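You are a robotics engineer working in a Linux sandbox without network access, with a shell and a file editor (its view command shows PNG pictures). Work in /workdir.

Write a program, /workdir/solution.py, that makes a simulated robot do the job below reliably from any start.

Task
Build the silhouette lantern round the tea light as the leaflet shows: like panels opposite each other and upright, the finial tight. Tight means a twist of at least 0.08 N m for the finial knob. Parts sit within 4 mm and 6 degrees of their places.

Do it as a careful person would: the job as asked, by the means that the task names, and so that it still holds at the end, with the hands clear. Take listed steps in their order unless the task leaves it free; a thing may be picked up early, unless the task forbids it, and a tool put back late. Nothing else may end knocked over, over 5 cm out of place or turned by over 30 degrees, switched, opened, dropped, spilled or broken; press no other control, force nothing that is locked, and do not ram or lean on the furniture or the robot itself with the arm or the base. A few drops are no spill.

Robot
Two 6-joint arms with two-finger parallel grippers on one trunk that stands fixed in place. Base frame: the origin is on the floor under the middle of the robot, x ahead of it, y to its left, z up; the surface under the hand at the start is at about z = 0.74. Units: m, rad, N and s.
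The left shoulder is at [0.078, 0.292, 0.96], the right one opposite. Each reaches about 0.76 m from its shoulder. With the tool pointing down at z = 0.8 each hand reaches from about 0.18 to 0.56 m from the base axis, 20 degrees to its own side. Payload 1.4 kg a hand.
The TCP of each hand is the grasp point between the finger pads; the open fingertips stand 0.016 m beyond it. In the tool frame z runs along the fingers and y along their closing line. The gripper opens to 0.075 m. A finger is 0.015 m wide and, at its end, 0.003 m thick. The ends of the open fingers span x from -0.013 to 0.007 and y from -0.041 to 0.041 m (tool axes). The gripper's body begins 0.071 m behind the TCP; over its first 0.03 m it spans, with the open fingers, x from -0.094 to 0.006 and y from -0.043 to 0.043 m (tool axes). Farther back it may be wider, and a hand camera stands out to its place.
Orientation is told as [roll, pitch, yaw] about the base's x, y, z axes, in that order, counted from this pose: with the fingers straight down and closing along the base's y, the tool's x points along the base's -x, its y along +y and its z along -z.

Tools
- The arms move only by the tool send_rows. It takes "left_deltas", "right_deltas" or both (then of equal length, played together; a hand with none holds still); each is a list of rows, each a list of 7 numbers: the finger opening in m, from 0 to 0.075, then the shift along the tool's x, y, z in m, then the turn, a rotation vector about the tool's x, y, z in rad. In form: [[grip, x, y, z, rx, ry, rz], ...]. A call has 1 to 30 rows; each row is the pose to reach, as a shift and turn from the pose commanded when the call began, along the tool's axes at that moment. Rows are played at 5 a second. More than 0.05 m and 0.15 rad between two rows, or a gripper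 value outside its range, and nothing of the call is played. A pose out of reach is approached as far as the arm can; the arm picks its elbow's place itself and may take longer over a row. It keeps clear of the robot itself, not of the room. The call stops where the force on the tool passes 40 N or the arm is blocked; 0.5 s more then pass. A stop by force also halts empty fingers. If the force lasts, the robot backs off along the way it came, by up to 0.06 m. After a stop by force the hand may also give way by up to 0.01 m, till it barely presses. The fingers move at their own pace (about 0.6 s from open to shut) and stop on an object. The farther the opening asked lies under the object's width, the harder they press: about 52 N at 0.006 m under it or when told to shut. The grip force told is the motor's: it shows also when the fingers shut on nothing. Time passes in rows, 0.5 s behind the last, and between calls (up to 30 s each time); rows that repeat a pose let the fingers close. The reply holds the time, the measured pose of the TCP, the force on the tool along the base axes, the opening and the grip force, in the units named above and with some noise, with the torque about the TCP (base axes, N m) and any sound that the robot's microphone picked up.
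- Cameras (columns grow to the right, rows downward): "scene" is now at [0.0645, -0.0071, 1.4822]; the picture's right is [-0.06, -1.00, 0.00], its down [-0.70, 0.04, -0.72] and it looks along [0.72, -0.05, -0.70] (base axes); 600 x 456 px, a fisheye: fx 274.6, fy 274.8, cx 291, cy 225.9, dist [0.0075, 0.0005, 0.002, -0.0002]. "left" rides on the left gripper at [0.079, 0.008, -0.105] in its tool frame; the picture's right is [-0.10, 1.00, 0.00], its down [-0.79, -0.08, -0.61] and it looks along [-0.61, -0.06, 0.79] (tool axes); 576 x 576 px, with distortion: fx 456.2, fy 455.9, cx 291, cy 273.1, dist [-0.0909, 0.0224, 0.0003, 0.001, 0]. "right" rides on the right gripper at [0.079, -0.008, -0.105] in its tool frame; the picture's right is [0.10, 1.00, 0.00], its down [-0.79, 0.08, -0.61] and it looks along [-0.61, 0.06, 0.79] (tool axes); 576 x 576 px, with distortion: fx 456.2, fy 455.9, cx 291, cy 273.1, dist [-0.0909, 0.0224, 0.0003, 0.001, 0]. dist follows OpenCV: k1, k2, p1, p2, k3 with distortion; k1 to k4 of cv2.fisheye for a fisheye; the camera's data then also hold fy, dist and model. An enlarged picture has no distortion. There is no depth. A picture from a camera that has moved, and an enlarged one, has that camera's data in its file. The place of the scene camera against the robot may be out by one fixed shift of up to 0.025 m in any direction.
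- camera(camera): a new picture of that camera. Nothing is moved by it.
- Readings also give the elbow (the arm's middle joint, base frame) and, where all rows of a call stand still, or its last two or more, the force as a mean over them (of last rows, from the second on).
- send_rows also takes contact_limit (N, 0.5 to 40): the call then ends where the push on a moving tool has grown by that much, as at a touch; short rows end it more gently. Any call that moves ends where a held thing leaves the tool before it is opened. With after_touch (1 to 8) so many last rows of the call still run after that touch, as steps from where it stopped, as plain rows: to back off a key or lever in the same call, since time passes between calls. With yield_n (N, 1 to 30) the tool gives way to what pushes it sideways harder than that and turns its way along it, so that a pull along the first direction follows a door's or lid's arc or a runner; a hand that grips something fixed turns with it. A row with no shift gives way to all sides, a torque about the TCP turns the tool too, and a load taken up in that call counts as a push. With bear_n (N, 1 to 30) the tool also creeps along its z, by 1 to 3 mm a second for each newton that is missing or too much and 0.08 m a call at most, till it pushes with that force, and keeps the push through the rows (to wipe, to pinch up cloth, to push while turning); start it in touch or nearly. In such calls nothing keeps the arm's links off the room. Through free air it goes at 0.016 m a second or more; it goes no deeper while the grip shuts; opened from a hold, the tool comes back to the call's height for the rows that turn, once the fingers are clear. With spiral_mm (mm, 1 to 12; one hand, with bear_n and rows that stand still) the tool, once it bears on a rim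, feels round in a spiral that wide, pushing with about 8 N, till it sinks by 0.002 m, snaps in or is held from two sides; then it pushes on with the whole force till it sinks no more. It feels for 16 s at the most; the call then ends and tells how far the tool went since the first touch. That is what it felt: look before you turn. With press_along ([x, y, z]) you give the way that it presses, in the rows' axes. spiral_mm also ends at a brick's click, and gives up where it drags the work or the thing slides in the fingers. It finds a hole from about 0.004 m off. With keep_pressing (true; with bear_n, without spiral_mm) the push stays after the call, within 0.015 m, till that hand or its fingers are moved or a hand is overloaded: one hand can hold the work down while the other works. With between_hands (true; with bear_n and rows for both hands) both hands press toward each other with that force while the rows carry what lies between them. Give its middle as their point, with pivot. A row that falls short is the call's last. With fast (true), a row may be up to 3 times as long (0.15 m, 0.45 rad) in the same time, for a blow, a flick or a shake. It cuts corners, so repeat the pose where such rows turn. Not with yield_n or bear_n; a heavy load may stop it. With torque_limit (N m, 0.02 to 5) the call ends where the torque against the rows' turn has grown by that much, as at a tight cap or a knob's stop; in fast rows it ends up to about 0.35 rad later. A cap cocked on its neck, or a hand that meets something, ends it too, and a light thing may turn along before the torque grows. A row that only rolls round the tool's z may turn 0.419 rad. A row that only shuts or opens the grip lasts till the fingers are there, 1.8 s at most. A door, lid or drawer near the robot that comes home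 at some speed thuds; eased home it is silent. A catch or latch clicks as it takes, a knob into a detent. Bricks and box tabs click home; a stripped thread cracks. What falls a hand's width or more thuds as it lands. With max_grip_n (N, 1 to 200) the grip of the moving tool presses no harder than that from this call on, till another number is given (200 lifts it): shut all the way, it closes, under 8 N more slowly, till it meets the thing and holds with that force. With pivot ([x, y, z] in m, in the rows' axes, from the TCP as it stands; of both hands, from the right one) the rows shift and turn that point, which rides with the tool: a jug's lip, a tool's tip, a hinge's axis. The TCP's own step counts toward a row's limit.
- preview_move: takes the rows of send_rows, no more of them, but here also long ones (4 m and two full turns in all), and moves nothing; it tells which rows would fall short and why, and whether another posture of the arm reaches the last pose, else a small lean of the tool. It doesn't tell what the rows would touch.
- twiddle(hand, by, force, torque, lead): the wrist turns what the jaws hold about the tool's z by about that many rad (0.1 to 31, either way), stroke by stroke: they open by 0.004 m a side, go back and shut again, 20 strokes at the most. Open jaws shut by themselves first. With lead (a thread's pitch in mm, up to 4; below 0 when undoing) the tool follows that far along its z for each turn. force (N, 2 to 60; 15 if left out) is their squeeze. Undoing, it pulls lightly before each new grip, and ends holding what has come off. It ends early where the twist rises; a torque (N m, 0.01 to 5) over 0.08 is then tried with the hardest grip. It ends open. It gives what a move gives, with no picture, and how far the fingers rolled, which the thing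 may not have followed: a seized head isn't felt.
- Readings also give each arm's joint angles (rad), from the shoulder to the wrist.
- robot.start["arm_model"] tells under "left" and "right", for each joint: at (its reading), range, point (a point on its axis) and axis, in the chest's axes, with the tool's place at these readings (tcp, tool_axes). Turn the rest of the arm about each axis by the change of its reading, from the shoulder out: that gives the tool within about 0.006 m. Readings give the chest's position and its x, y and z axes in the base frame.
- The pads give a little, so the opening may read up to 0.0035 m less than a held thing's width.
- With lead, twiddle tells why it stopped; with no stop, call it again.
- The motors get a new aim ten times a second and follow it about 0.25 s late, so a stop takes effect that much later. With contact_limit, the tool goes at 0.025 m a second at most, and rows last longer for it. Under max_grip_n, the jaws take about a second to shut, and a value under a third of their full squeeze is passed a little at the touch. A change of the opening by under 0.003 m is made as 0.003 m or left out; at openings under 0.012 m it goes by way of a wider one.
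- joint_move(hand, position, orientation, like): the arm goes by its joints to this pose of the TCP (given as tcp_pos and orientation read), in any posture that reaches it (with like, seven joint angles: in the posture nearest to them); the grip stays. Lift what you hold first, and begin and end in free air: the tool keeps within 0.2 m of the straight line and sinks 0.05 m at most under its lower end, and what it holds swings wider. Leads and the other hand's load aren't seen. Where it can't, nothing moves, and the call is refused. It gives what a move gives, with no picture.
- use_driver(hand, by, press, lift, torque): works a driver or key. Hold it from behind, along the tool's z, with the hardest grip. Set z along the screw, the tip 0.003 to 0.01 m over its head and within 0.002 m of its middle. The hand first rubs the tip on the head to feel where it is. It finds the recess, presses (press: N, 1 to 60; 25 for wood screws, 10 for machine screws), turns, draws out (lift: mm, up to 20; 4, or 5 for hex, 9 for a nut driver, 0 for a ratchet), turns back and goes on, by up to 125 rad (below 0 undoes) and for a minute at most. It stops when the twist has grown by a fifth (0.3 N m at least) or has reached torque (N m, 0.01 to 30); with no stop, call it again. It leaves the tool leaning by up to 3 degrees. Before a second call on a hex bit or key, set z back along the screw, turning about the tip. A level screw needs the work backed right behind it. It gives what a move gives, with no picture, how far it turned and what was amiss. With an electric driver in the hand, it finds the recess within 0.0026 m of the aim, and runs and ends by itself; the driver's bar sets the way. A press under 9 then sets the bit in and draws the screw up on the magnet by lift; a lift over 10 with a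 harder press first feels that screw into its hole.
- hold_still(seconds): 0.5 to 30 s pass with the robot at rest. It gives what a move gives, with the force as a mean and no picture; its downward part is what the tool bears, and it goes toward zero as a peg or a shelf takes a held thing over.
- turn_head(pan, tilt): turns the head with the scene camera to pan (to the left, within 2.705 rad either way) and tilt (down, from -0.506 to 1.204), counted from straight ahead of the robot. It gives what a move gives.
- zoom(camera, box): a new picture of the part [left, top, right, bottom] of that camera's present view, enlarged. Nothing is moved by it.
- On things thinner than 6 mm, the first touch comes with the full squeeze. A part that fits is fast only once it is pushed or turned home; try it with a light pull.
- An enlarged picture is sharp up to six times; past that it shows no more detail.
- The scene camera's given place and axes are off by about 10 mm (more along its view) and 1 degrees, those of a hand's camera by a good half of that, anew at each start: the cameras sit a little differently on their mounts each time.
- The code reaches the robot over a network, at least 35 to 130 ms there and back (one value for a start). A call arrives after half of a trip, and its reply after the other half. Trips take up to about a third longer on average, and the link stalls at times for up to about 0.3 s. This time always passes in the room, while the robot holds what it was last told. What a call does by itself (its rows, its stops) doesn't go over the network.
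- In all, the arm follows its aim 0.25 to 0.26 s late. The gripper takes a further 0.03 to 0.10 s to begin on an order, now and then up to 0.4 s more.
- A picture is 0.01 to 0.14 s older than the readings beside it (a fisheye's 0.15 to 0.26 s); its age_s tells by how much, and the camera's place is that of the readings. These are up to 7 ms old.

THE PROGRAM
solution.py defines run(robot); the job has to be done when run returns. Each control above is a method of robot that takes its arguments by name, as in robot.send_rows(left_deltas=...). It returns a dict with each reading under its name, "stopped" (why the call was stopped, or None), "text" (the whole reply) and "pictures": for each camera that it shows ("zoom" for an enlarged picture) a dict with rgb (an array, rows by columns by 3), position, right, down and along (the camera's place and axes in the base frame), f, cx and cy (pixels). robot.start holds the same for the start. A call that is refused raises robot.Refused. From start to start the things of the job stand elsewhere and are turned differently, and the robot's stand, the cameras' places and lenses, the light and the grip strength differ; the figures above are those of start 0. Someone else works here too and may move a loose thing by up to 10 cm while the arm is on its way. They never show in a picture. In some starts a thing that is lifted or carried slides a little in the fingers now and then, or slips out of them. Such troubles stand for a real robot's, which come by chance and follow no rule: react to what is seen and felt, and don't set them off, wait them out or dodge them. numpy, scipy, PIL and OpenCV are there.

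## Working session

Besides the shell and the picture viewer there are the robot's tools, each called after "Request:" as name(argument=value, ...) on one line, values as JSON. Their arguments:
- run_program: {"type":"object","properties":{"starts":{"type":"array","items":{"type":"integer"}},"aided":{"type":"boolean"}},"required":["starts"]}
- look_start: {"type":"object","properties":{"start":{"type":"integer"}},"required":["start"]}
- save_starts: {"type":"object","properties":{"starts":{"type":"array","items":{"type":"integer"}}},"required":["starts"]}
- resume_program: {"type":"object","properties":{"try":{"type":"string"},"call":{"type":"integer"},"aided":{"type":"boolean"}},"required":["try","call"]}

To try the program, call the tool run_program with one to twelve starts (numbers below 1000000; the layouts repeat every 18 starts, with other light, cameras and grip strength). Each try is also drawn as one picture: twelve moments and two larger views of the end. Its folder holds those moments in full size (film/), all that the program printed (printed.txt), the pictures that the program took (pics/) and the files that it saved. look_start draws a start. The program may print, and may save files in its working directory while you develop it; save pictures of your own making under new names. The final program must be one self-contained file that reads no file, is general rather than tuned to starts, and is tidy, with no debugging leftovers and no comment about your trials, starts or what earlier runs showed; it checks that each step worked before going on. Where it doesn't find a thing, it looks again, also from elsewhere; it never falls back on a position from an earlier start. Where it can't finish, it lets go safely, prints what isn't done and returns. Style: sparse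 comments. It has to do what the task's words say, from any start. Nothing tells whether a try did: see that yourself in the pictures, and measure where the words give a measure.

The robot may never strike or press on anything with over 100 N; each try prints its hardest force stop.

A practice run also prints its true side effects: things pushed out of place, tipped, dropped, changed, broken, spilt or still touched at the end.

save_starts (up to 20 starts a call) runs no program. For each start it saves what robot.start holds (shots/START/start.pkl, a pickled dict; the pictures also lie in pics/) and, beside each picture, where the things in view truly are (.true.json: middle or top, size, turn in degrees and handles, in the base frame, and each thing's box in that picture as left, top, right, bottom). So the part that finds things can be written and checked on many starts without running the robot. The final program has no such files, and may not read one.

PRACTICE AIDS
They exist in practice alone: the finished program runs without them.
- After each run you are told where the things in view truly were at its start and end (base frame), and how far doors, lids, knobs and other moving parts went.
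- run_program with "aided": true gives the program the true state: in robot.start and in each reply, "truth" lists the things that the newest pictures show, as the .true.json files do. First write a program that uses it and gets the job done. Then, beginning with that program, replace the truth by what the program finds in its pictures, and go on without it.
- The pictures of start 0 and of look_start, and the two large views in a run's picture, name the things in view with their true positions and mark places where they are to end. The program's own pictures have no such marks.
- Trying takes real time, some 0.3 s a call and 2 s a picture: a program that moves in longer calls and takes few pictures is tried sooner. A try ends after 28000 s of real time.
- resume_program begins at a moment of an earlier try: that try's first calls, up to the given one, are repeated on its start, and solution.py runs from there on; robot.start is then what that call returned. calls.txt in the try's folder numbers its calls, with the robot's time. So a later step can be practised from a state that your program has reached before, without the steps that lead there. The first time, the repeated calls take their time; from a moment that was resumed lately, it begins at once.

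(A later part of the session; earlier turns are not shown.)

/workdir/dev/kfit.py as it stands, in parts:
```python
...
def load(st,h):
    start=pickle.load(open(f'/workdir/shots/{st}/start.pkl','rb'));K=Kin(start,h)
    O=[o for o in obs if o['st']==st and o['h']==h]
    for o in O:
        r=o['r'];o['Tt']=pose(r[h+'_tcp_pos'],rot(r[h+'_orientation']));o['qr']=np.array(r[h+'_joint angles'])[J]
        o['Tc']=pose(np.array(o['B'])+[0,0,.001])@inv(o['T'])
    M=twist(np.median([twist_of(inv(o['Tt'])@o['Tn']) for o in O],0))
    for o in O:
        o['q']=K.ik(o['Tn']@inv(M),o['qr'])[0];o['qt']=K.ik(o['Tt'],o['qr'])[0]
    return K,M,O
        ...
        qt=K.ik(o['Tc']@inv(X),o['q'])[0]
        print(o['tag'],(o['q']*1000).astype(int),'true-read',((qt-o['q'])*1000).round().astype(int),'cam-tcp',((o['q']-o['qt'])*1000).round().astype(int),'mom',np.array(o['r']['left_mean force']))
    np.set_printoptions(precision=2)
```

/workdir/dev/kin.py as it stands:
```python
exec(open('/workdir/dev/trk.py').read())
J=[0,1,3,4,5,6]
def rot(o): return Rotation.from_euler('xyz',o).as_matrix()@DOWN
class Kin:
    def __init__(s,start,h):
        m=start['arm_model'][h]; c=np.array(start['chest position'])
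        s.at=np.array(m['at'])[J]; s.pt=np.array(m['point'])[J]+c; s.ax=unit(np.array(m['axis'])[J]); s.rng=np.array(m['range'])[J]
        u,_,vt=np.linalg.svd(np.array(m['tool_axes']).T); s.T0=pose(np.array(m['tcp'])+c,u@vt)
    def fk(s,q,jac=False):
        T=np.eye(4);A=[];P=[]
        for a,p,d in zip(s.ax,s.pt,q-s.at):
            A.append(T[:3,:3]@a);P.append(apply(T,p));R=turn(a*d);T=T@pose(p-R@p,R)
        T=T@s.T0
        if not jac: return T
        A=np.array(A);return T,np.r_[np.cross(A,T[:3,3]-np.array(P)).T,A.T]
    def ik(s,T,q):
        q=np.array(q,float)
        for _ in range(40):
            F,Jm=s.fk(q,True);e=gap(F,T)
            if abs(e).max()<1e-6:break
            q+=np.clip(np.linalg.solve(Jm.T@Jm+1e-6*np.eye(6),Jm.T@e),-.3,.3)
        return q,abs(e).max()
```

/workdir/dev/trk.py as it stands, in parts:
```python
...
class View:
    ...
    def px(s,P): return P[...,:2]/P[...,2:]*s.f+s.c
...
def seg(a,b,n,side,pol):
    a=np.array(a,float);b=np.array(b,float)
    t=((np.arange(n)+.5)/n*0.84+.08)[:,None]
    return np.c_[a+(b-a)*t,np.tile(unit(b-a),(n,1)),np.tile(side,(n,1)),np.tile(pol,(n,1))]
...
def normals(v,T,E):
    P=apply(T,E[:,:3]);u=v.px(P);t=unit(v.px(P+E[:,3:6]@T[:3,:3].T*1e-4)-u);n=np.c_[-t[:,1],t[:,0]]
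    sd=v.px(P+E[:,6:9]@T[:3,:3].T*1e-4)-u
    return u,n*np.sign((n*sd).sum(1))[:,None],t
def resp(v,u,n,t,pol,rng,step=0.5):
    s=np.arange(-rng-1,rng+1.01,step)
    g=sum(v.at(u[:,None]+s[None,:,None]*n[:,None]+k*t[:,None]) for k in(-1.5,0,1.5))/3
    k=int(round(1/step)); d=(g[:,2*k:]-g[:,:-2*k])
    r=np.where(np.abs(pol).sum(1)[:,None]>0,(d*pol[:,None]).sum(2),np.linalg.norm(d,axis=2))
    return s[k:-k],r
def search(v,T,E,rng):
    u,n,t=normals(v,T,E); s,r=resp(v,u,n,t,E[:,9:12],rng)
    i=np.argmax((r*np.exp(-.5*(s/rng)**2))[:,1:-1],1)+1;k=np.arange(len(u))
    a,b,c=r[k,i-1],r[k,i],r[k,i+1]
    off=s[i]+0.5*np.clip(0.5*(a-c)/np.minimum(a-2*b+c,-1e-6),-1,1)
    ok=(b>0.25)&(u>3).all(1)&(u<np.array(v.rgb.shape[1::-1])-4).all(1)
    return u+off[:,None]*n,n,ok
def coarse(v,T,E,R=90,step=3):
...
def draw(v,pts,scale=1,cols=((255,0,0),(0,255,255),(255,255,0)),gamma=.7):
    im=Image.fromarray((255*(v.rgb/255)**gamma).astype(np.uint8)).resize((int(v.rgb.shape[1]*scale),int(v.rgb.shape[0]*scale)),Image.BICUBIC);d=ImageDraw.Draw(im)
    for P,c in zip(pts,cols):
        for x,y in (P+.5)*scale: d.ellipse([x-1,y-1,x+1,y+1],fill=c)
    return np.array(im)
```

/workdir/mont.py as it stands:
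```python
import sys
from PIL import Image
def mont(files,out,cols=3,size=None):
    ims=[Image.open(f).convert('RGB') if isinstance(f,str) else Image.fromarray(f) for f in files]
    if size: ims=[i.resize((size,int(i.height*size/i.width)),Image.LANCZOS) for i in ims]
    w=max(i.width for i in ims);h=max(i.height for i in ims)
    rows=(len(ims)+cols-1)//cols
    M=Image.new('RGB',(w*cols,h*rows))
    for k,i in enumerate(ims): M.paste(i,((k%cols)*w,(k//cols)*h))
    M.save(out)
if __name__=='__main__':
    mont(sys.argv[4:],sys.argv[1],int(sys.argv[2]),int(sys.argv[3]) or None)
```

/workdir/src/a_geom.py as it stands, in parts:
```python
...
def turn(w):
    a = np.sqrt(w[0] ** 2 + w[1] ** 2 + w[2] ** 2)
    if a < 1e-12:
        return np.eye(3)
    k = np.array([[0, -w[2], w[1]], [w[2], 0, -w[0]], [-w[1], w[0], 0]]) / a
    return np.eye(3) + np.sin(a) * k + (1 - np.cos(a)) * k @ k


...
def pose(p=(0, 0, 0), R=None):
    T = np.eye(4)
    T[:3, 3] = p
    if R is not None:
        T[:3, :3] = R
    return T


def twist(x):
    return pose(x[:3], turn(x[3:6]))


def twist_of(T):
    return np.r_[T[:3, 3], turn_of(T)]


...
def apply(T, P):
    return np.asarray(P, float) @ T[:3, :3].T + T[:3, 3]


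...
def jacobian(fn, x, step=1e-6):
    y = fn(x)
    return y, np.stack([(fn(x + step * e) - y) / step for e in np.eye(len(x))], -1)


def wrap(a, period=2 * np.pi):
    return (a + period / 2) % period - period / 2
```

```bash
cd /workdir; sed -i "s/o\['r'\]\['left_mean force'\]/o['r']['left_wrist_force']/" dev/kfit.py; python3 dev/kfit.py
```

```text
0 offs [ -5.03 -22.74  64.05 -65.54 -17.59 103.08] mount [  3.18  -7.32   2.46 -10.71   3.86   3.  ] rms [1.38 0.91 1.29 4.04 6.1  3.6 ]
go [ 743  671 1169 1305 1591  641] true-read [ -9 -28  73 -69 -20 100] cam-tcp [ 1  0  1 -1  0  1] mom [-6.  6. -2.]
go [ 680  717  974 1501 1567  639] true-read [ -2 -41  90 -93 -12 104] cam-tcp [ 0  2  0  6 -1 -1] mom [-6.  4. -2.]
go [ 849  657 1327 1158 1745  843] true-read [ -9 -18  60 -60 -22  98] cam-tcp [-1 -1  1 -1  0 -1] mom [ 4. -5.  1.]
go [ 714  635 1362 1118 1558  588] true-read [ -4 -17  55 -58 -15 103] cam-tcp [1 0 1 0 1 1] mom [ 4. -4. -0.]
go [ 812  604 1241 1315 1638  191] true-read [ -6 -22  66 -66 -18 107] cam-tcp [ 1 -1  3 -1  0  0] mom [ 1. -0. -2.]
go [ 808  600 1278 1272 1667    4] true-read [ -1 -19  60 -60 -17 106] cam-tcp [ 1 -2  3 -1  0  2] mom [ 4. -5.  0.]
go [ 754  859  871 1503 1629   52] true-read [ -1 -39 103 -93 -11 101] cam-tcp [ 1 -2  1  2  0  2] mom [-7.  7. -2.]
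go [ 822  433 1445 1195 1654   45] true-read [ -5 -19  53 -53 -17 107] cam-tcp [ 2 -2  3 -2  0  2] mom [ 3. -2.  1.]
go [ 814  894  827 1507 1658 -627] true-read [  1 -37  96 -87 -14 114] cam-tcp [ 2 -9 17 -8  0  0] mom [-7.  6. -1.]
go [ 699  412 1498 1118 1578 -843] true-read [  3 -20  51 -53  -8 108] cam-tcp [ 2 -5  8 -4  1  1] mom [ 4. -3.  2.]
go [ 769  381 1622 1040 1590 -845] true-read [ -3 -15  48 -53 -14 107] cam-tcp [ 3 -5  8 -3  2  3] mom [ 4. -4.  0.]
go [ 902  772 1095 1380 1710 -637] true-read [ -4 -31  85 -82 -14 107] cam-tcp [ 2 -5  9 -4  1  3] mom [-4.  7. -1.]
go [ 611  542 1433 1099 1404 1309] true-read [ -4 -24  61 -64 -18  96] cam-tcp [-1  1  0 -1  0  0] mom [ 5. -4.  0.]
go [ 753  656 1164 1311 1570 1513] true-read [ -6 -35  83 -76 -21  99] cam-tcp [-2  0  1 -1  0 -1] mom [-4.  4. -2.]
go [ 706  388 1497 1127 1488 1484] true-read [ -2 -25  60 -60 -15 103] cam-tcp [-1 -1  2 -1 -1 -1] mom [ 3. -3.  1.]
go [ 646  789  862 1524 1452 1262] true-read [ -3 -51 113 -95 -16 105] cam-tcp [-1 -3  6 -3 -1 -1] mom [-7.  4. -2.]
go [ 767  498 1585  965 1632  815] true-read [-11 -17  51 -56 -22 101] cam-tcp [ 0  1  0  0  0 -1] mom [ 3. -3. -0.]
4 offs [  2.43   5.65  14.43 -11.09  11.39 -73.17] mount [ 2.67  1.43 -8.07  1.6   1.74  1.35] rms [1.11 0.8  0.66 3.24 3.32 2.5 ]
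go [ 850  946  675 1512 1590  754] true-read [  2   2  17 -18  12 -72] cam-tcp [ 0  0 -2  9  1  4] mom [-6.  7. -2.]
go [ 849  945  675 1522 1591  756] true-read [  3   2  18 -12  12 -70] cam-tcp [-1 -2  3 -2 -1  1] mom [ 1. -2.  0.]
go [1001  882 1059 1169 1813  948] true-read [  0  12   7  -5  11 -77] cam-tcp [ 0 -2  2  0  1  2] mom [ 5. -7.  1.]
go [ 882  824 1151 1084 1624  706] true-read [  4  12   3  -1  16 -72] cam-tcp [ 0  1 -1  0 -2 -2] mom [ 6. -7.  0.]
go [ 977  822 1001 1303 1705  307] true-read [  0  10   9  -8  11 -71] cam-tcp [-1  2 -2  1 -1 -2] mom [ 1. -0. -2.]
go [ 972  820 1020 1275 1732  122] true-read [  5  10   7  -4  10 -72] cam-tcp [-1  2 -5  3  0 -1] mom [ 3. -6.  1.]
go [ 925 1048  588 1507 1701  145] true-read [  5   7   9 -11  14 -74] cam-tcp [ -1   9 -17  22  -3   1] mom [-6.  7. -2.]
go [1012  553 1385 1061 1747  127] true-read [  0   9   8  -4   9 -74] cam-tcp [-2  3 -5  1  0 -1] mom [ 2. -3.  1.]
go [ 984 1105  498 1528 1748 -503] true-read [  4  18 -11   4  10 -70] cam-tcp [ -2  13 -27  21   0  -7] mom [-6.  8. -2.]
go [ 912  489 1499  946 1682 -707] true-read [  4  13   1   1  10 -74] cam-tcp [-2  6 -9  5 -1 -2] mom [ 3. -6.  1.]
go [ 976  483 1589  874 1696 -708] true-read [ -2  12   6  -5   9 -75] cam-tcp [ -1   6 -10   7   0  -1] mom [ 3. -5.  0.]
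go [1066  949  870 1359 1797 -523] true-read [ -3  13   1  -4  11 -75] cam-tcp [  0   9 -19  13   0   0] mom [-4.  8. -2.]
go [ 818  573 1465  889 1491 1454] true-read [  9  13   1  -1  18 -72] cam-tcp [ 2 -2  2 -2  2  2] mom [ 4. -6. -0.]
go [ 949  728 1121 1181 1662 1654] true-read [  6   9   6  -4  14 -72] cam-tcp [ 2  0 -1  2  2  3] mom [-5.  7. -2.]
go [ 928  440 1537  921 1598 1627] true-read [  9  12   5  -4  19 -71] cam-tcp [ 2  0  0 -1  2  2] mom [ 2. -4.  2.]
go [ 841  824  850 1376 1525 1393] true-read [ 10   5   9  -5  19 -67] cam-tcp [ 2  1 -3  2  2  1] mom [-7.  7. -3.]
go [ 962  609 1523  818 1738  935] true-read [ -1  13   4  -4  10 -75] cam-tcp [ 0  1 -1  0  0 -1] mom [ 3. -4. -1.]
step [ 961  609 1522  819 1737  929] true-read [  0  13   5  -4  11 -74] cam-tcp [0 0 0 0 1 0] mom [ 1. -2. -1.]
step [ 957  608 1522  818 1738  922] true-read [  4  13   5  -5  12 -74] cam-tcp [ 0  0  0 -1 -1 -1] mom [-0. -1. -1.]
step [ 955  608 1521  818 1738  915] true-read [  5  12   5  -5  11 -74] cam-tcp [ 0  0 -1  0  1  0] mom [-1.  1. -1.]
step [ 952  608 1514  818 1738  910] true-read [  5  12   5  -5  11 -75] cam-tcp [ 0 -1  1 -2 -1  0] mom [-3.  2. -3.]
step [ 953  608 1513  818 1738  911] true-read [  4  12   5  -5  10 -76] cam-tcp [ 1 -1  1 -1  1 -1] mom [-1. -1. -1.]
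step [ 956  607 1513  819 1738  911] true-read [  1  13   4  -5  11 -75] cam-tcp [ 0  0 -1  0 -1  1] mom [ 1. -2.  0.]
step [ 958  607 1514  817 1738  912] true-read [ -1  13   4  -4  11 -76] cam-tcp [ 0  0  1 -2 -1  1] mom [ 4. -4.  0.]
step [ 959  605 1526  815 1738  912] true-read [ -2  14   4  -5  11 -77] cam-tcp [0 0 0 0 0 0] mom [ 3. -4. -0.]
step [ 964  605 1533  814 1738  912] true-read [ -1  13   5  -5  11 -77] cam-tcp [-1  0  0  0 -1 -1] mom [ 4. -6. -0.]
step [ 970  596 1550  805 1739  917] true-read [ -1  14   4  -5  11 -77] cam-tcp [0 0 0 1 1 0] mom [ 5. -5.  0.]
step [ 976  594 1559  799 1740  922] true-read [ -1  14   5  -5  11 -77] cam-tcp [ 0  1 -2  2  0 -1] mom [ 4. -5. -0.]
step [ 981  590 1569  796 1742  928] true-read [ -2  15   3  -5  11 -76] cam-tcp [ 0  0  0  0 -1 -1] mom [ 4. -5. -0.]
step [ 981  589 1569  796 1742  927] true-read [ -1  14   4  -6  11 -76] cam-tcp [-1  0  0  1 -1 -1] mom [ 2. -3. -1.]
step [ 979  590 1569  795 1741  928] true-read [  1  13   4  -4  11 -77] cam-tcp [ 0  0  1  0 -1  1] mom [ 2. -2. -2.]
step [ 976  589 1569  795 1741  927] true-read [  4  13   4  -4  11 -75] cam-tcp [ 0  0 -1  2  1  1] mom [-1.  3. -3.]
step [ 975  590 1560  795 1741  926] true-read [  5  13   3  -3  12 -74] cam-tcp [ 1  1 -1  1  1  0] mom [-2.  3. -2.]
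step [ 973  588 1560  794 1741  926] true-read [  5  14   3  -4  12 -74] cam-tcp [ 0 -1  2 -1  1  0] mom [-1. -2. -1.]
step [ 969  588 1559  795 1742  924] true-read [  4  13   5  -6  11 -76] cam-tcp [ 0  0 -1  1  0  1] mom [ 2. -4.  0.]
step [ 963  587 1562  795 1742  918] true-read [  5  14   3  -3  11 -74] cam-tcp [1 1 0 0 1 1] mom [ 3. -7. -1.]
step [ 957  577 1581  789 1742  913] true-read [  5  13   4  -5  11 -75] cam-tcp [ 1 -1  2 -1  1  2] mom [ 4. -6.  0.]
step [ 958  577 1581  789 1742  913] true-read [  4  13   4  -4  11 -75] cam-tcp [ 1 -2  2 -1  1  2] mom [ 2. -4. -1.]
step [ 959  577 1581  788 1742  913] true-read [  2  13   3  -3  11 -75] cam-tcp [0 0 0 1 0 0] mom [-0. -0. -2.]
step [ 961  577 1573  789 1742  914] true-read [  1  12   5  -5  10 -76] cam-tcp [ 0  0 -1  1  0  0] mom [-1.  3. -2.]
```

```bash
cd /workdir; cat > /tmp/l.py <<'E'
exec(open('/workdir/dev/kfit.py').read().split("if __name__")[0])
np.set_printoptions(precision=1)
W=np.array([1,1,1,.15,.15,.15])
for st,h in((0,'left'),(4,'left'),(4,'right')):
    K,M,O=load(st,h)
    G=[o for o in O if o['tag']=='go']
    for o in G:
        F=np.array(o['r'][h+'_wrist_force']); 
        T,Jm=K.fk(o['q'],True); o['s1']=np.clip(Jm[:3,0]@F/1.5,-1,1); o['tau']=Jm[2]
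    for key in('q','qt'):
      for name,mask in(('joint+mount',[1,0,0,0]),('+backlash',[1,0,0,1]),('base+mount+bl',[0,1,0,1]),('joint+base+bl',[1,1,0,1]),('joint+sag+bl',[1,0,1,1]),('all',[1,1,1,1])):
        def res(x,o): 
            T=pose(x[12:15]*mask[1])@K.fk(o[key]+x[:6]*mask[0]+mask[2]*x[15:21]*o['tau']+mask[3]*x[21]*o['s1']*np.eye(6)[0])@M@twist(x[6:12]); g=gap(T@o['T'],o['Tc']@o['T']); return g*W
        r=least_squares(lambda x:np.r_[np.concatenate([res(x,o) for o in G]),x*.002],np.zeros(22),x_scale=1e-2)
        x=r.x*1000
        print(st,h,key,name,'rms',r.fun[:-22].reshape(-1,6).std(0)*1000/W,*( ('\n     q',x[:6],'m',x[6:12],'b',x[12:15],'sag',x[15:21],'bl',x[21].round(1)) if name in('joint+base+bl','joint+sag+bl') and key=='qt' else ()))
E
python3 /tmp/l.py
```

```text
0 left q joint+mount rms [1.4 0.9 1.3 4.1 6.1 3.6]
0 left q +backlash rms [1.4 0.9 1.3 4.1 6.1 3.6]
0 left q base+mount+bl rms [ 1.7  1.6  1.6  7.8 15.2  5. ]
0 left q joint+base+bl rms [1.2 0.9 0.8 4.  6.2 3.5]
0 left q joint+sag+bl rms [1.4 0.9 0.6 3.3 5.6 3.4]
0 left q all rms [1.2 0.9 0.6 3.7 4.8 3.3]
0 left qt joint+mount rms [1.1 0.7 1.3 3.8 5.  3.2]
0 left qt +backlash rms [1.1 0.7 1.3 3.8 5.1 3.2]
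0 left qt base+mount+bl rms [ 1.3  1.4  1.5  7.7 14.9  4.6]
0 left qt joint+base+bl rms [0.9 0.7 0.6 3.3 4.9 3.1] 
     q [  5.1  -0.9  50.4 -77.2 -15.5  56.7] m [ -4.6  -8.9   7.8  -6.5  38.5 -41.2] b [-2.8  7.8 10.8] sag [0. 0. 0. 0. 0. 0.] bl 3.1
0 left qt joint+sag+bl rms [1.  0.7 0.5 3.1 4.4 2.9] 
     q [ -3.5 -71.3 112.5 -44.  -14.6  52.3] m [ -4.2 -10.3   9.2   1.2  35.8 -37.8] b [-0.  0. -0.] sag [  -0.   -75.6  226.6 -299.4 -139.5 -140. ] bl 2.4
0 left qt all rms [0.8 0.6 0.4 3.2 3.4 2.9]
4 left q joint+mount rms [1.1 0.8 0.7 3.2 3.3 2.5]
4 left q +backlash rms [0.9 0.8 0.7 3.2 3.2 2.3]
4 left q base+mount+bl rms [1.  1.1 0.6 4.7 8.1 2.2]
4 left q joint+base+bl rms [0.9 0.6 0.6 2.9 2.9 2.4]
4 left q joint+sag+bl rms [0.9 0.8 0.5 2.5 2.7 2.1]
4 left q all rms [0.9 0.5 0.6 3.  2.  2.2]
4 left qt joint+mount rms [1.1 0.6 0.8 2.5 2.6 3.1]
4 left qt +backlash rms [0.9 0.6 0.9 2.5 2.4 3. ]
4 left qt base+mount+bl rms [1.  0.6 0.8 4.4 9.6 2.7]
4 left qt joint+base+bl rms [0.9 0.5 0.7 2.1 2.1 3.1] 
     q [  4.5   5.2   6.3   5.1  14.1 -35.8] m [  8.2  -1.   -6.9  -1.5 -22.7  26.4] b [ 1.8 -2.1  0.1] sag [0. 0. 0. 0. 0. 0.] bl 3.3
4 left qt joint+sag+bl rms [0.9 0.6 0.6 2.6 2.5 2.9] 
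     q [  3.6  47.9 -16.9   5.5  13.6 -36.3] m [  8.4   0.6  -9.   -2.7 -22.6  27.1] b [ 0. -0. -0.] sag [  -0.    64.2  -29.5   22.7   36.4 -183.4] bl 4.1
4 left qt all rms [0.9 0.5 0.6 2.4 2.1 2.9]
4 right q joint+mount rms [0.7 0.4 0.5 2.1 2.5 2.4]
4 right q +backlash rms [0.6 0.3 0.5 2.1 2.5 1.7]
4 right q base+mount+bl rms [ 1.6  0.7  2.3  9.  20.5  2.9]
4 right q joint+base+bl rms [0.6 0.4 0.5 2.  2.3 1.6]
4 right q joint+sag+bl rms [0.6 0.3 0.5 1.9 2.3 1.7]
4 right q all rms [0.6 0.3 0.5 2.  2.2 1.7]
4 right qt joint+mount rms [0.7 0.5 0.5 1.7 2.1 2.6]
4 right qt +backlash rms [0.6 0.3 0.5 1.8 2.1 1.8]
4 right qt base+mount+bl rms [ 1.6  0.8  2.3  9.2 21.   3.1]
4 right qt joint+base+bl rms [0.6 0.4 0.5 1.7 2.1 1.8] 
     q [-20.2  -8.6  24.6 -31.  -49.4 -18.7] m [ -3.3   2.7  -7.6   4.2   5.6 -18.8] b [-1.6 -0.3 -0.7] sag [0. 0. 0. 0. 0. 0.] bl 7.9
4 right qt joint+sag+bl rms [0.6 0.3 0.5 1.6 1.9 1.8] 
     q [-19.6 -19.3  40.  -32.3 -49.6 -18.4] m [ -3.3   2.5  -7.2   5.9   5.6 -18.4] b [ 0.  0. -0.] sag [  0.  -13.4  31.7 -43.5 -27.4 127.3] bl 7.5
4 right qt all rms [0.6 0.4 0.5 1.7 2.  1.8]
```

```bash
cd /workdir
cat > /tmp/l.py <<'E'
exec(open('/workdir/dev/kin.py').read())
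start=pickle.load(open(f'/workdir/shots/0/start.pkl','rb'))
K={h:Kin(start,h) for h in('left','right')}
def Rt(yaw,lean): return turn(EZ*yaw*DEG)@turn(-EY*lean*DEG)@DOWN
def ok(h,p,yaw,lean,m=.1):
    k=K[h];s=1 if h=='left' else -1
    az=np.arctan2(p[1]-.3*s,p[0]-.06)
    q,e=k.ik(pose(p,Rt(yaw,lean)),[-az*s,.8,1.1,1.2,1.57,s*wrap(yaw*DEG-az)])
    return e<1e-4 and (q>k.rng[:,0]+m).all() and (q<k.rng[:,1]-m).all() and q[2]>.3
def minlean(h,p,yaw):
    for l in sorted(range(-60,61,5),key=abs):
        if ok(h,p,yaw,l): return l
    return '-'
for B in[(.372,.08),(.372,-.07),(.422,-.12),(.472,.03),(.472,-.07)]:
    print('B',B)
    print(' post L (yaw0,-90,180)',[[minlean('left',[B[0]+a,B[1]+b,.87],y) for y in(0,-90,-180)] for a in(.036,-.036) for b in(-.036,.036)],'rack',[minlean('left',[B[0]+.055,B[1]+.132+d,.88],0) for d in(0,.135)])
    for h,s in(('right',1),('left',-1)):
        print(' panel',h,'far,near (yaw90,-90)',[[minlean(h,[B[0]+a,B[1],.945],y*s) for y in(90,-90)] for a in(.036,-.036)],'left,right (yaw0,180)',[[minlean(h,[B[0],B[1]+b,.945],y*s) for y in(0,180)] for b in(.036,-.036)])
        print(' finial',h,[(y*s,minlean(h,[B[0],B[1],.94],y*s)) for y in range(-75,166,30)])
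    print(' holders R yaw90,-90',[[minlean('right',[B[0]+a,B[1]+b,.86],y) for y in(90,-90)] for a in(.083,-.007) for b in(-.15,-.25)])
E
python3 /tmp/l.py
```

```text
B (0.372, 0.08)
 post L (yaw0,-90,180) [[0, 0, '-'], [0, 0, '-'], [0, 0, '-'], [0, 0, '-']] rack [0, 0]
 panel right far,near (yaw90,-90) [[25, '-'], [15, '-']] left,right (yaw0,180) [[30, '-'], [15, '-']]
 finial right [(-75, '-'), (-45, '-'), (-15, 25), (15, 15), (45, 15), (75, 15), (105, 20), (135, '-'), (165, -10)]
 panel left far,near (yaw90,-90) [[0, -15], [0, -35]] left,right (yaw0,180) [[0, '-'], [0, '-']]
 finial left [(75, 0), (45, 0), (15, 0), (-15, 0), (-45, 0), (-75, 0), (-105, 0), (-135, 0), (-165, '-')]
 holders R yaw90,-90 [[0, -10], [0, 0], [0, -35], [0, 0]]
B (0.372, -0.07)
 post L (yaw0,-90,180) [[20, 20, '-'], [5, 5, '-'], [5, 10, '-'], [0, 0, '-']] rack [0, 0]
 panel right far,near (yaw90,-90) [[0, -20], [0, '-']] left,right (yaw0,180) [[0, '-'], [0, '-']]
 finial right [(-75, 0), (-45, 0), (-15, 0), (15, 0), (45, 0), (75, 0), (105, 0), (135, 0), (165, '-')]
 panel left far,near (yaw90,-90) [[20, '-'], [10, '-']] left,right (yaw0,180) [[10, '-'], [25, '-']]
 finial left [(75, '-'), (45, '-'), (15, 20), (-15, 15), (-45, 15), (-75, 15), (-105, 15), (-135, '-'), (-165, -5)]
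 holders R yaw90,-90 [[0, 0], [0, 0], [0, 0], [0, 0]]
B (0.422, -0.12)
 post L (yaw0,-90,180) [[45, 40, '-'], [25, 25, '-'], [30, 25, '-'], [10, 10, '-']] rack [15, 0]
 panel right far,near (yaw90,-90) [[5, 0], [0, -5]] left,right (yaw0,180) [[5, '-'], [0, '-']]
 finial right [(-75, 0), (-45, 0), (-15, 0), (15, 0), (45, 0), (75, 0), (105, 0), (135, 0), (165, '-')]
 panel left far,near (yaw90,-90) [[40, '-'], [25, '-']] left,right (yaw0,180) [[30, '-'], [50, '-']]
 finial left [(75, '-'), (45, '-'), (15, 50), (-15, 30), (-45, 30), (-75, 30), (-105, 40), (-135, '-'), (-165, -35)]
 holders R yaw90,-90 [[0, 0], [0, 0], [0, 0], [0, 0]]
B (0.472, 0.03)
 post L (yaw0,-90,180) [[20, 25, '-'], [10, 10, '-'], [5, 5, '-'], [0, 0, '-']] rack [10, 5]
 panel right far,near (yaw90,-90) [[40, '-'], [20, '-']] left,right (yaw0,180) [[35, '-'], [20, '-']]
 finial right [(-75, -25), (-45, '-'), (-15, 30), (15, 25), (45, 25), (75, 25), (105, 40), (135, '-'), (165, '-')]
 panel left far,near (yaw90,-90) [[30, -20], [15, '-']] left,right (yaw0,180) [[15, '-'], [20, '-']]
 finial left [(75, -15), (45, '-'), (15, 20), (-15, 15), (-45, 15), (-75, 15), (-105, 30), (-135, -35), (-165, '-')]
 holders R yaw90,-90 [[20, -5], [5, 0], [0, 0], [0, 0]]
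B (0.472, -0.07)
 post L (yaw0,-90,180) [[40, 45, '-'], [25, 30, '-'], [25, 25, '-'], [10, 10, '-']] rack [15, 5]
 panel right far,near (yaw90,-90) [[30, -15], [5, -15]] left,right (yaw0,180) [[15, '-'], [10, '-']]
 finial right [(-75, -10), (-45, 20), (-15, 15), (15, 10), (45, 10), (75, 15), (105, 25), (135, -10), (165, '-')]
 panel left far,near (yaw90,-90) [[45, '-'], [30, '-']] left,right (yaw0,180) [[25, '-'], [45, '-']]
 finial left [(75, -30), (45, '-'), (15, 40), (-15, 30), (-45, 30), (-75, 30), (-105, 50), (-135, '-'), (-165, '-')]
 holders R yaw90,-90 [[5, 0], [0, 0], [0, 0], [0, 0]]
```

```bash
cd /workdir
cat > /tmp/l.py <<'E'
exec(open('/workdir/dev/trk.py').read())
from mont import mont
P=[]
for st in(0,4):
    log=pickle.load(open(f'/workdir/runs/004_start{st}/log.pkl','rb'))
    for e in log[1:]:
        if e[0]!='pic': last=e; continue
        if e[2] is not None and e[2][0]==0: P.append((st,e[1],last[4][e[1]+'_gripper_width'],e[3],last[4])); print(st,e[1],P[-1][2],e[3]['f'],e[3]['cx'],e[3]['cy'])
pickle.dump(P,open('/tmp/fing.pkl','wb'))
ims=[]
for p in P[6:9]+P[3:4]:
    im=Image.fromarray((255*(p[3]['rgb']/255)**.5).astype(np.uint8)[150:]).resize((900,675),Image.BICUBIC);d=ImageDraw.Draw(im)
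    for k in range(0,600,50): d.text((k*1.5,0),str(k),fill='red');d.line([k*1.5,0,k*1.5,675],fill=(255,0,0,60),width=0) if 0 else 0
    for k in range(150,600,50): d.text((0,(k-150)*1.5),str(k),fill='red')
    ims.append(np.array(im))
mont(ims,'/tmp/a.png',2)
E
python3 /tmp/l.py
```

```text
0 left 0.075 425.6 292.0 272.5
0 left 0.04 425.6 292.0 272.5
0 left 0.0 425.6 292.0 272.5
0 right 0.075 425.6 292.0 272.5
0 right 0.04 425.6 292.0 272.5
0 right 0.0 425.6 292.0 272.5
4 left 0.075 425.6 292.0 272.5
4 left 0.04 425.6 292.0 272.5
4 left 0.0 425.6 292.0 272.5
4 right 0.075 425.6 292.0 272.5
4 right 0.04 425.6 292.0 272.5
4 right 0.0 425.6 292.0 272.5
```

View /tmp/a.png

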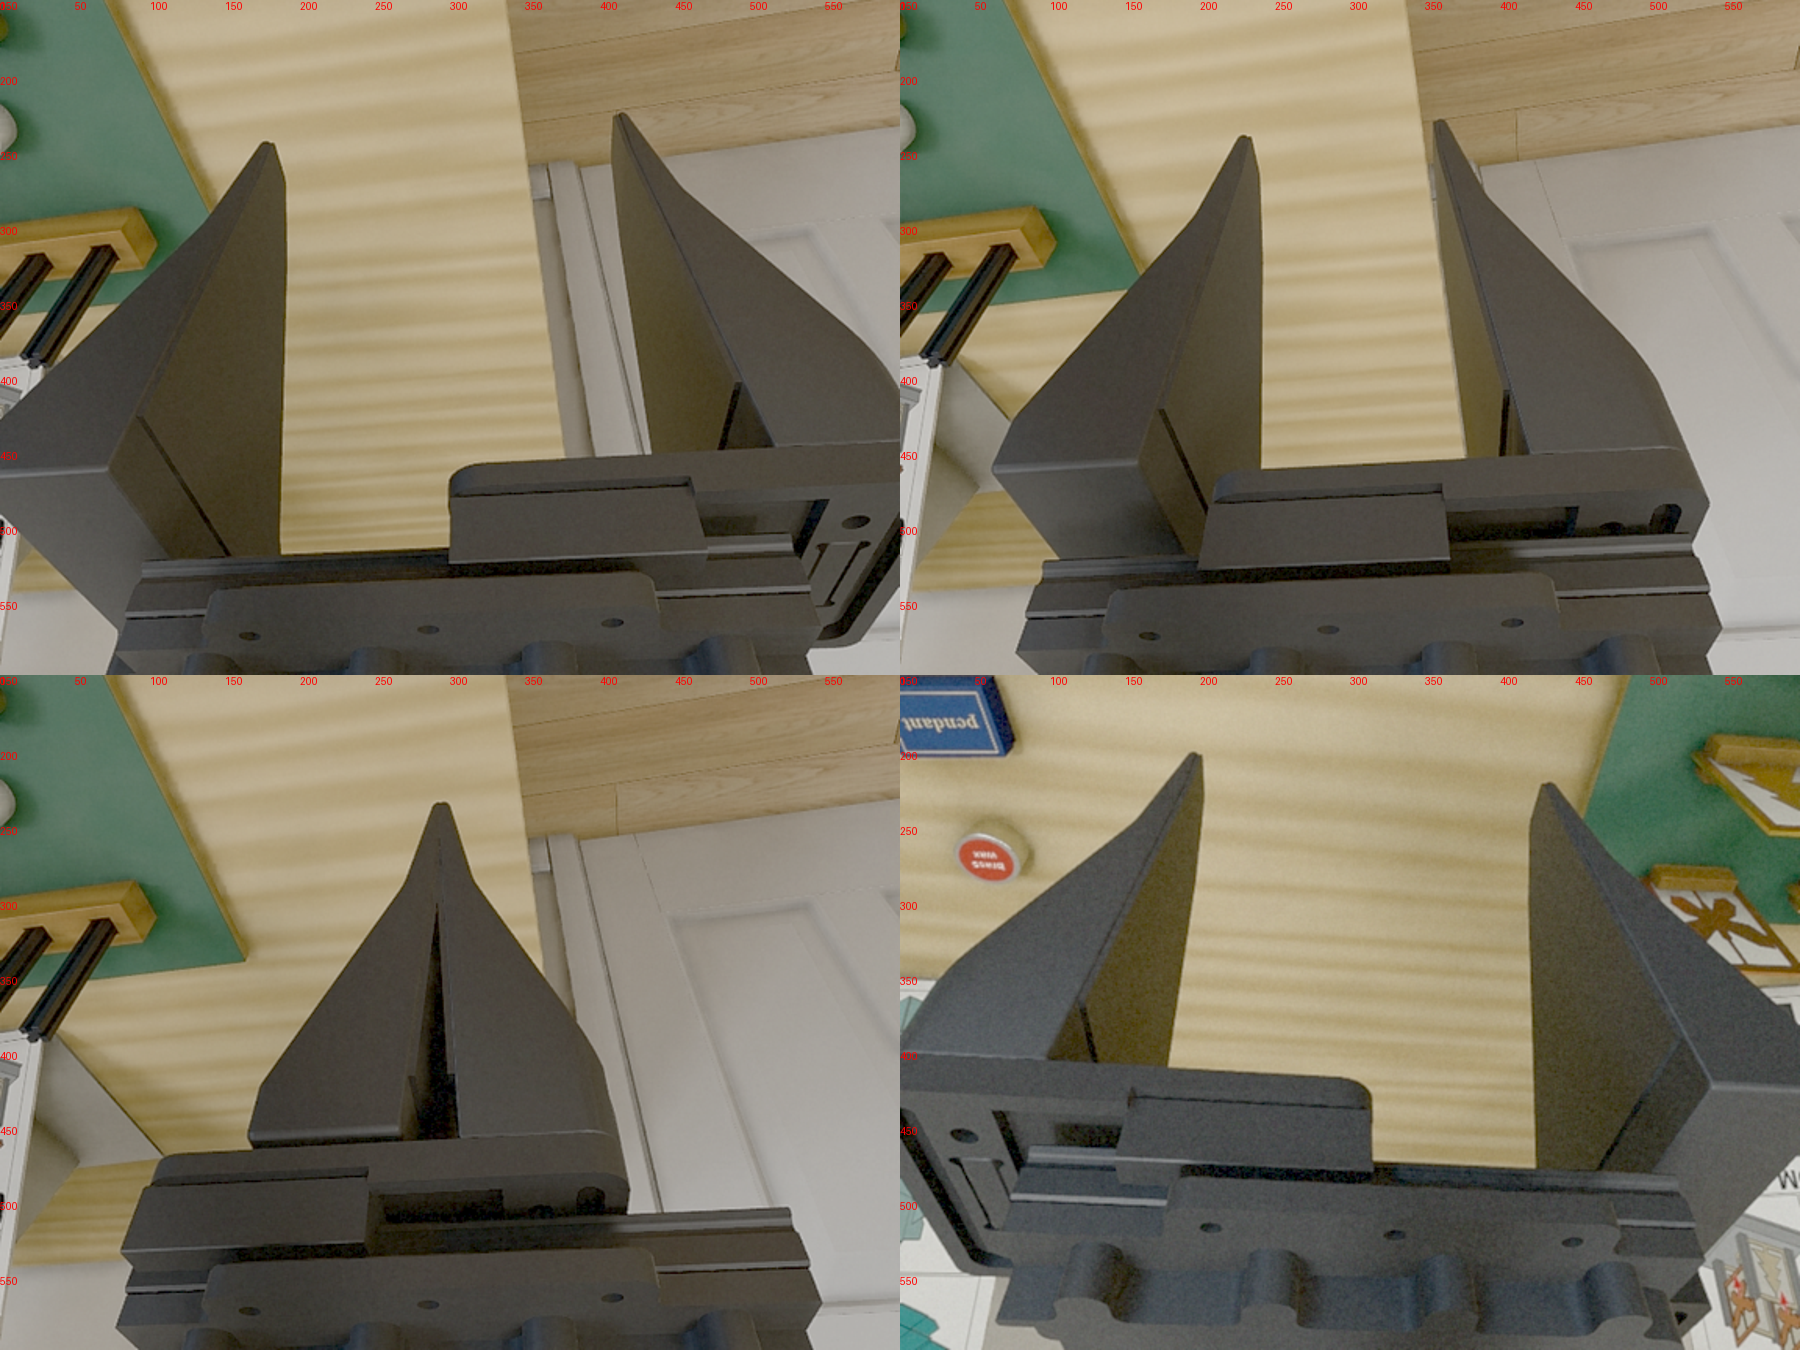

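```bash
cd /workdir; cat > dev/fing.py <<'E'
exec(open('/workdir/dev/kin.py').read())
from mont import mont
def undist(p):
    f=425.6;c=np.array([292,272.5]);g=(np.stack(np.meshgrid(np.arange(600),np.arange(600)),-1)-c)/f
    k1,k2,p1,p2,_=p['dist'];x,y=g[...,0],g[...,1];r2=x*x+y*y;s=1+k1*r2+k2*r2*r2
    u=(x*s+2*p1*x*y+p2*(r2+2*x*x))*p['f']+p['cx'];v=(y*s+p1*(r2+2*y*y)+2*p2*x*y)*p['fy']+p['cy']
    q=dict(p);q.update(f=f,cx=c[0],cy=c[1],rgb=np.stack([ndi.map_coordinates(p['rgb'][...,k],[v,u],order=1,mode='nearest') for k in range(3)],-1));return q
D=[]
for s in range(18):
    d=pickle.load(open(f'/workdir/shots/{s}/start.pkl','rb'))
    for h in('left','right'):
        v=View(undist(d['pictures'][h]));M=inv(pose(d[h+'_tcp_pos'],rot(d[h+'_orientation'])))@v.T
        D.append(dict(key=(s,h),v=v,M=M,w=.075))
keys=[d['key'] for d in D];Ms={d['key']:d['M'] for d in D}
for st,h,w,p,r in pickle.load(open('/tmp/fing.pkl','rb')): D.append(dict(key=(st,h),v=View(p),M=Ms[st,h],w=w))
f=425.6;c=np.array([292,272.5])
def tri(a,wa,b,wb,ydir):
    ra=np.r_[(np.array(a)-c)/f,1];rb=np.r_[(np.array(b)-c)/f,1]
    t=np.linalg.lstsq(np.c_[ra,-rb],ydir*(wa-wb)/2,rcond=None)[0];return ra*t[0]-ydir*wa/2
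M=Ms[4,'left'];yd=M[1,:3]
pts=np.array([tri((414,226),.075,(360,230),.04,yd),tri((456,277),.075,(317,288),0,yd),tri((575,378),.075,(400,403),0,yd),tri((408,260),.075,(356,264),.04,yd),tri((434,452),.075,(377,455),.04,yd)])
pts=apply(M,pts);pts[:,1]-=pts[3,1];pts[:,2]+=.016-pts[0,2];pts[:,0]+=.002-pts[0,0];print(pts*1000)
L=np.ones(3)/3**.5
def model(G,w):
    E=[]
    for s in(1,-1):
        m=np.array([1,s,1]);Q=(G+[0,w/2,0])*m;y=EY*s
        E+=[seg(Q[0],Q[1],10,y,L),seg(Q[1],Q[2],12,y,L),seg(Q[0]*[1,0,1]+y*w/2,Q[0],2,EZ,L),seg(Q[5],Q[3],5,-y,L),seg(Q[3],Q[4],12,-y,L)]
    return np.vstack(E)
G=np.vstack([pts,pts[0]*[1,0,1]]);G[0,1]=.003;G[4]=G[3]+(G[4]-G[3])*.7
X={k:np.zeros(6) for k in keys}
def vis(d,E):
    cam=(d['M']@twist(X[d['key']]))[:3,3]; ok=np.ones(len(E),bool)
    if d['w']<.03:
        ok[22:41]=False;ok[63:]=False
    return ok
for d in D[:36]:
    E=model(G,.075);T=inv(d['M']);best=None
    for dz in np.arange(-.018,.019,.004):
        T1=pose([0,0,dz])@T;sh=coarse(d['v'],T1,E,R=60,step=3);T2=pose(np.r_[sh/f*.13,0])@T1
        u,n,t=normals(d['v'],T2,E);sc=np.clip(resp(d['v'],u,n,t,E[:,9:],4)[1].max(1),0,1.5).sum()
        if best is None or sc>best[0]:best=sc,T2
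    X[d['key']]=twist_of(inv(d['M'])@inv(best[1]))
for rng in(14,8,5,3,2):
    S=[]
    for d in D:
        E=model(G,d['w']);q,n,ok=search(d['v'],inv(d['M']@twist(X[d['key']])),E,rng);S.append((q,n,ok&vis(d,E)))
    def res(x):
        g=x[:18].reshape(6,3);Es={w:model(g,w)[:,:3] for w in(.075,.04,0.)};out=[]
        for d,(q,n,ok) in zip(D,S):
            i=keys.index(d['key']);u=d['v'].px(apply(inv(d['M']@twist(x[18+6*i:24+6*i])),Es[d['w']]));r=((u-q)*n).sum(1)*ok;sc=rng/5
            out.append(np.sign(r)*sc*np.sqrt(np.log1p((r/sc)**2))/.5)
        return np.concatenate(out+[(x[18:].reshape(-1,6)/[.005,.005,.005,.01,.01,.01]).ravel(),(g-G).ravel()/.003])
    x0=np.r_[G.ravel(),np.concatenate([X[k] for k in keys])]
    for _ in range(4):
        y,Jm=jacobian(res,x0);x0=x0-np.linalg.lstsq(Jm,y,rcond=None)[0]
    G=x0[:18].reshape(6,3)
    for i,k in enumerate(keys):X[k]=x0[18+6*i:24+6*i]
    print(rng,np.median(abs(y[:48*82]))*.5)
print(G*1000);A=np.array(list(X.values()))*1000;print(A.mean(0),A.std(0),abs(A).max(0))
for k in((0,'left'),(4,'left'),(4,'right')):print(k,X[k]*1000)
mont([draw(d['v'],[d['v'].px(apply(inv(d['M']@twist(X[d['key']])),model(G,d['w'])[:,:3]))])[150:500] for d in D[:36:4]+D[36:39]],'/tmp/a.png',3,500)
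E
time python3 dev/fing.py
```

```text
[[  2.     1.66  16.  ]
 [  3.33   6.21 -12.98]
 [ -0.19  21.92 -45.07]
 [ -9.71   0.    13.42]
 [-49.64   0.83 -32.86]]
14 0.2529177115209229
8 0.18617803923216159
5 0.15918939722948613
3 0.1301436213252279
2 0.10619309211742484
[[  5.63   1.83  12.95]
 [  6.05   6.27 -13.9 ]
 [  6.33  20.25 -48.19]
 [ -6.32  -0.69  13.65]
 [-31.51   0.25 -14.39]
 [ 16.89   0.68  16.69]]
[-0.26  0.65  0.02  1.04 -0.59 -0.18] [3.36 3.36 5.7  5.54 5.35 6.11] [ 7.95  8.32 12.24 13.24 11.49 12.37]
(0, 'left') [ 2.13 -7.18  9.39 -1.77  7.72  0.1 ]
(4, 'left') [ 3.2   0.48 -4.41  1.97  3.88 -3.11]
(4, 'right') [-1.31  1.68 -3.23  5.98 -8.16 -5.48]
real	0m35.988s
user	0m36.935s
sys	0m1.441s
```

View /tmp/a.png

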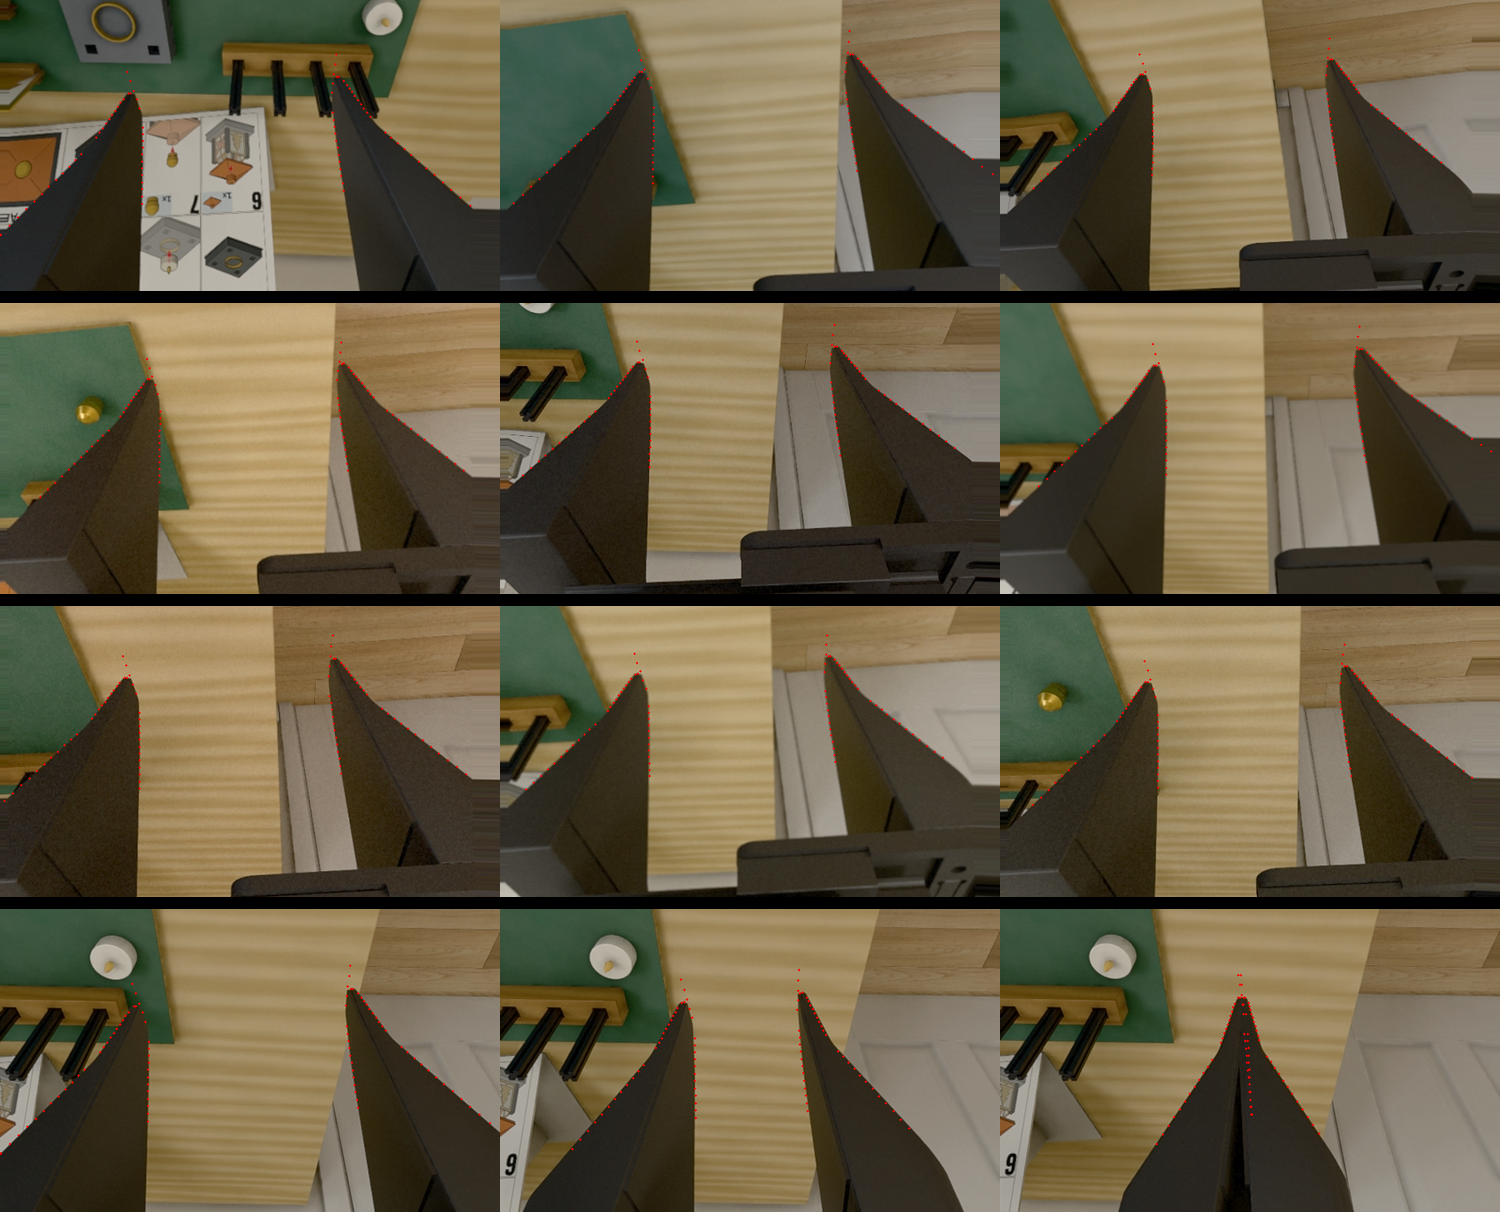

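```bash
cd /workdir; python3 - <<'E'
s=open('dev/fing.py').read()
s=s.replace("    E=[]\n    for s in(1,-1):","    E=[];G=G.copy();G[5]=G[0]*[1,0,1];G[3,1]=0\n    for s in(1,-1):")
s=s.replace("G=np.vstack([pts,pts[0]*[1,0,1]]);G[0,1]=.003;G[4]=G[3]+(G[4]-G[3])*.7","G=np.array([[5.6,2.5,13.5],[6,7,-13.9],[6.3,20.9,-48],[-6.3,0,14.5],[-36,.9,-19],[0,0,0]])/1000")
s=s.replace("for rng in(14,8,5,3,2)","for rng in(14,10,8,5,5,3,2,2)").replace("(g-G).ravel()/.003","(g-G).ravel()/.001")
s=s.replace("[.005,.005,.005,.01,.01,.01]","[.005,.005,.008,.01,.01,.01]")
open('dev/fing.py','w').write(s)
E
python3 dev/fing.py
```

```text
[[  2.     1.66  16.  ]
 [  3.33   6.21 -12.98]
 [ -0.19  21.92 -45.07]
 [ -9.71   0.    13.42]
 [-49.64   0.83 -32.86]]
14 0.2600424396017148
10 0.21182418729811653
8 0.19189881941863998
5 0.156921101422351
5 0.15810639741272348
3 0.13141119279842556
2 0.11838057837187839
2 0.118041913052052
[[  4.51   2.76  14.87]
 [  6.56   6.31 -14.58]
 [  6.97  18.96 -46.02]
 [ -8.24   0.    14.68]
 [-34.58   0.57 -18.89]
 [  0.     0.     0.  ]]
[-0.22  0.7  -0.94  1.39 -0.79 -0.  ] [3.24 3.26 5.78 5.62 7.33 6.23] [ 7.37  8.2  13.31 13.46 16.51 12.79]
(0, 'left') [ 1.89 -6.99  8.43  0.09 10.05  1.16]
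(4, 'left') [ 2.98  0.55 -5.52  2.05  5.91 -1.88]
(4, 'right') [-1.06  1.8  -4.32  6.57 -9.94 -5.87]
```

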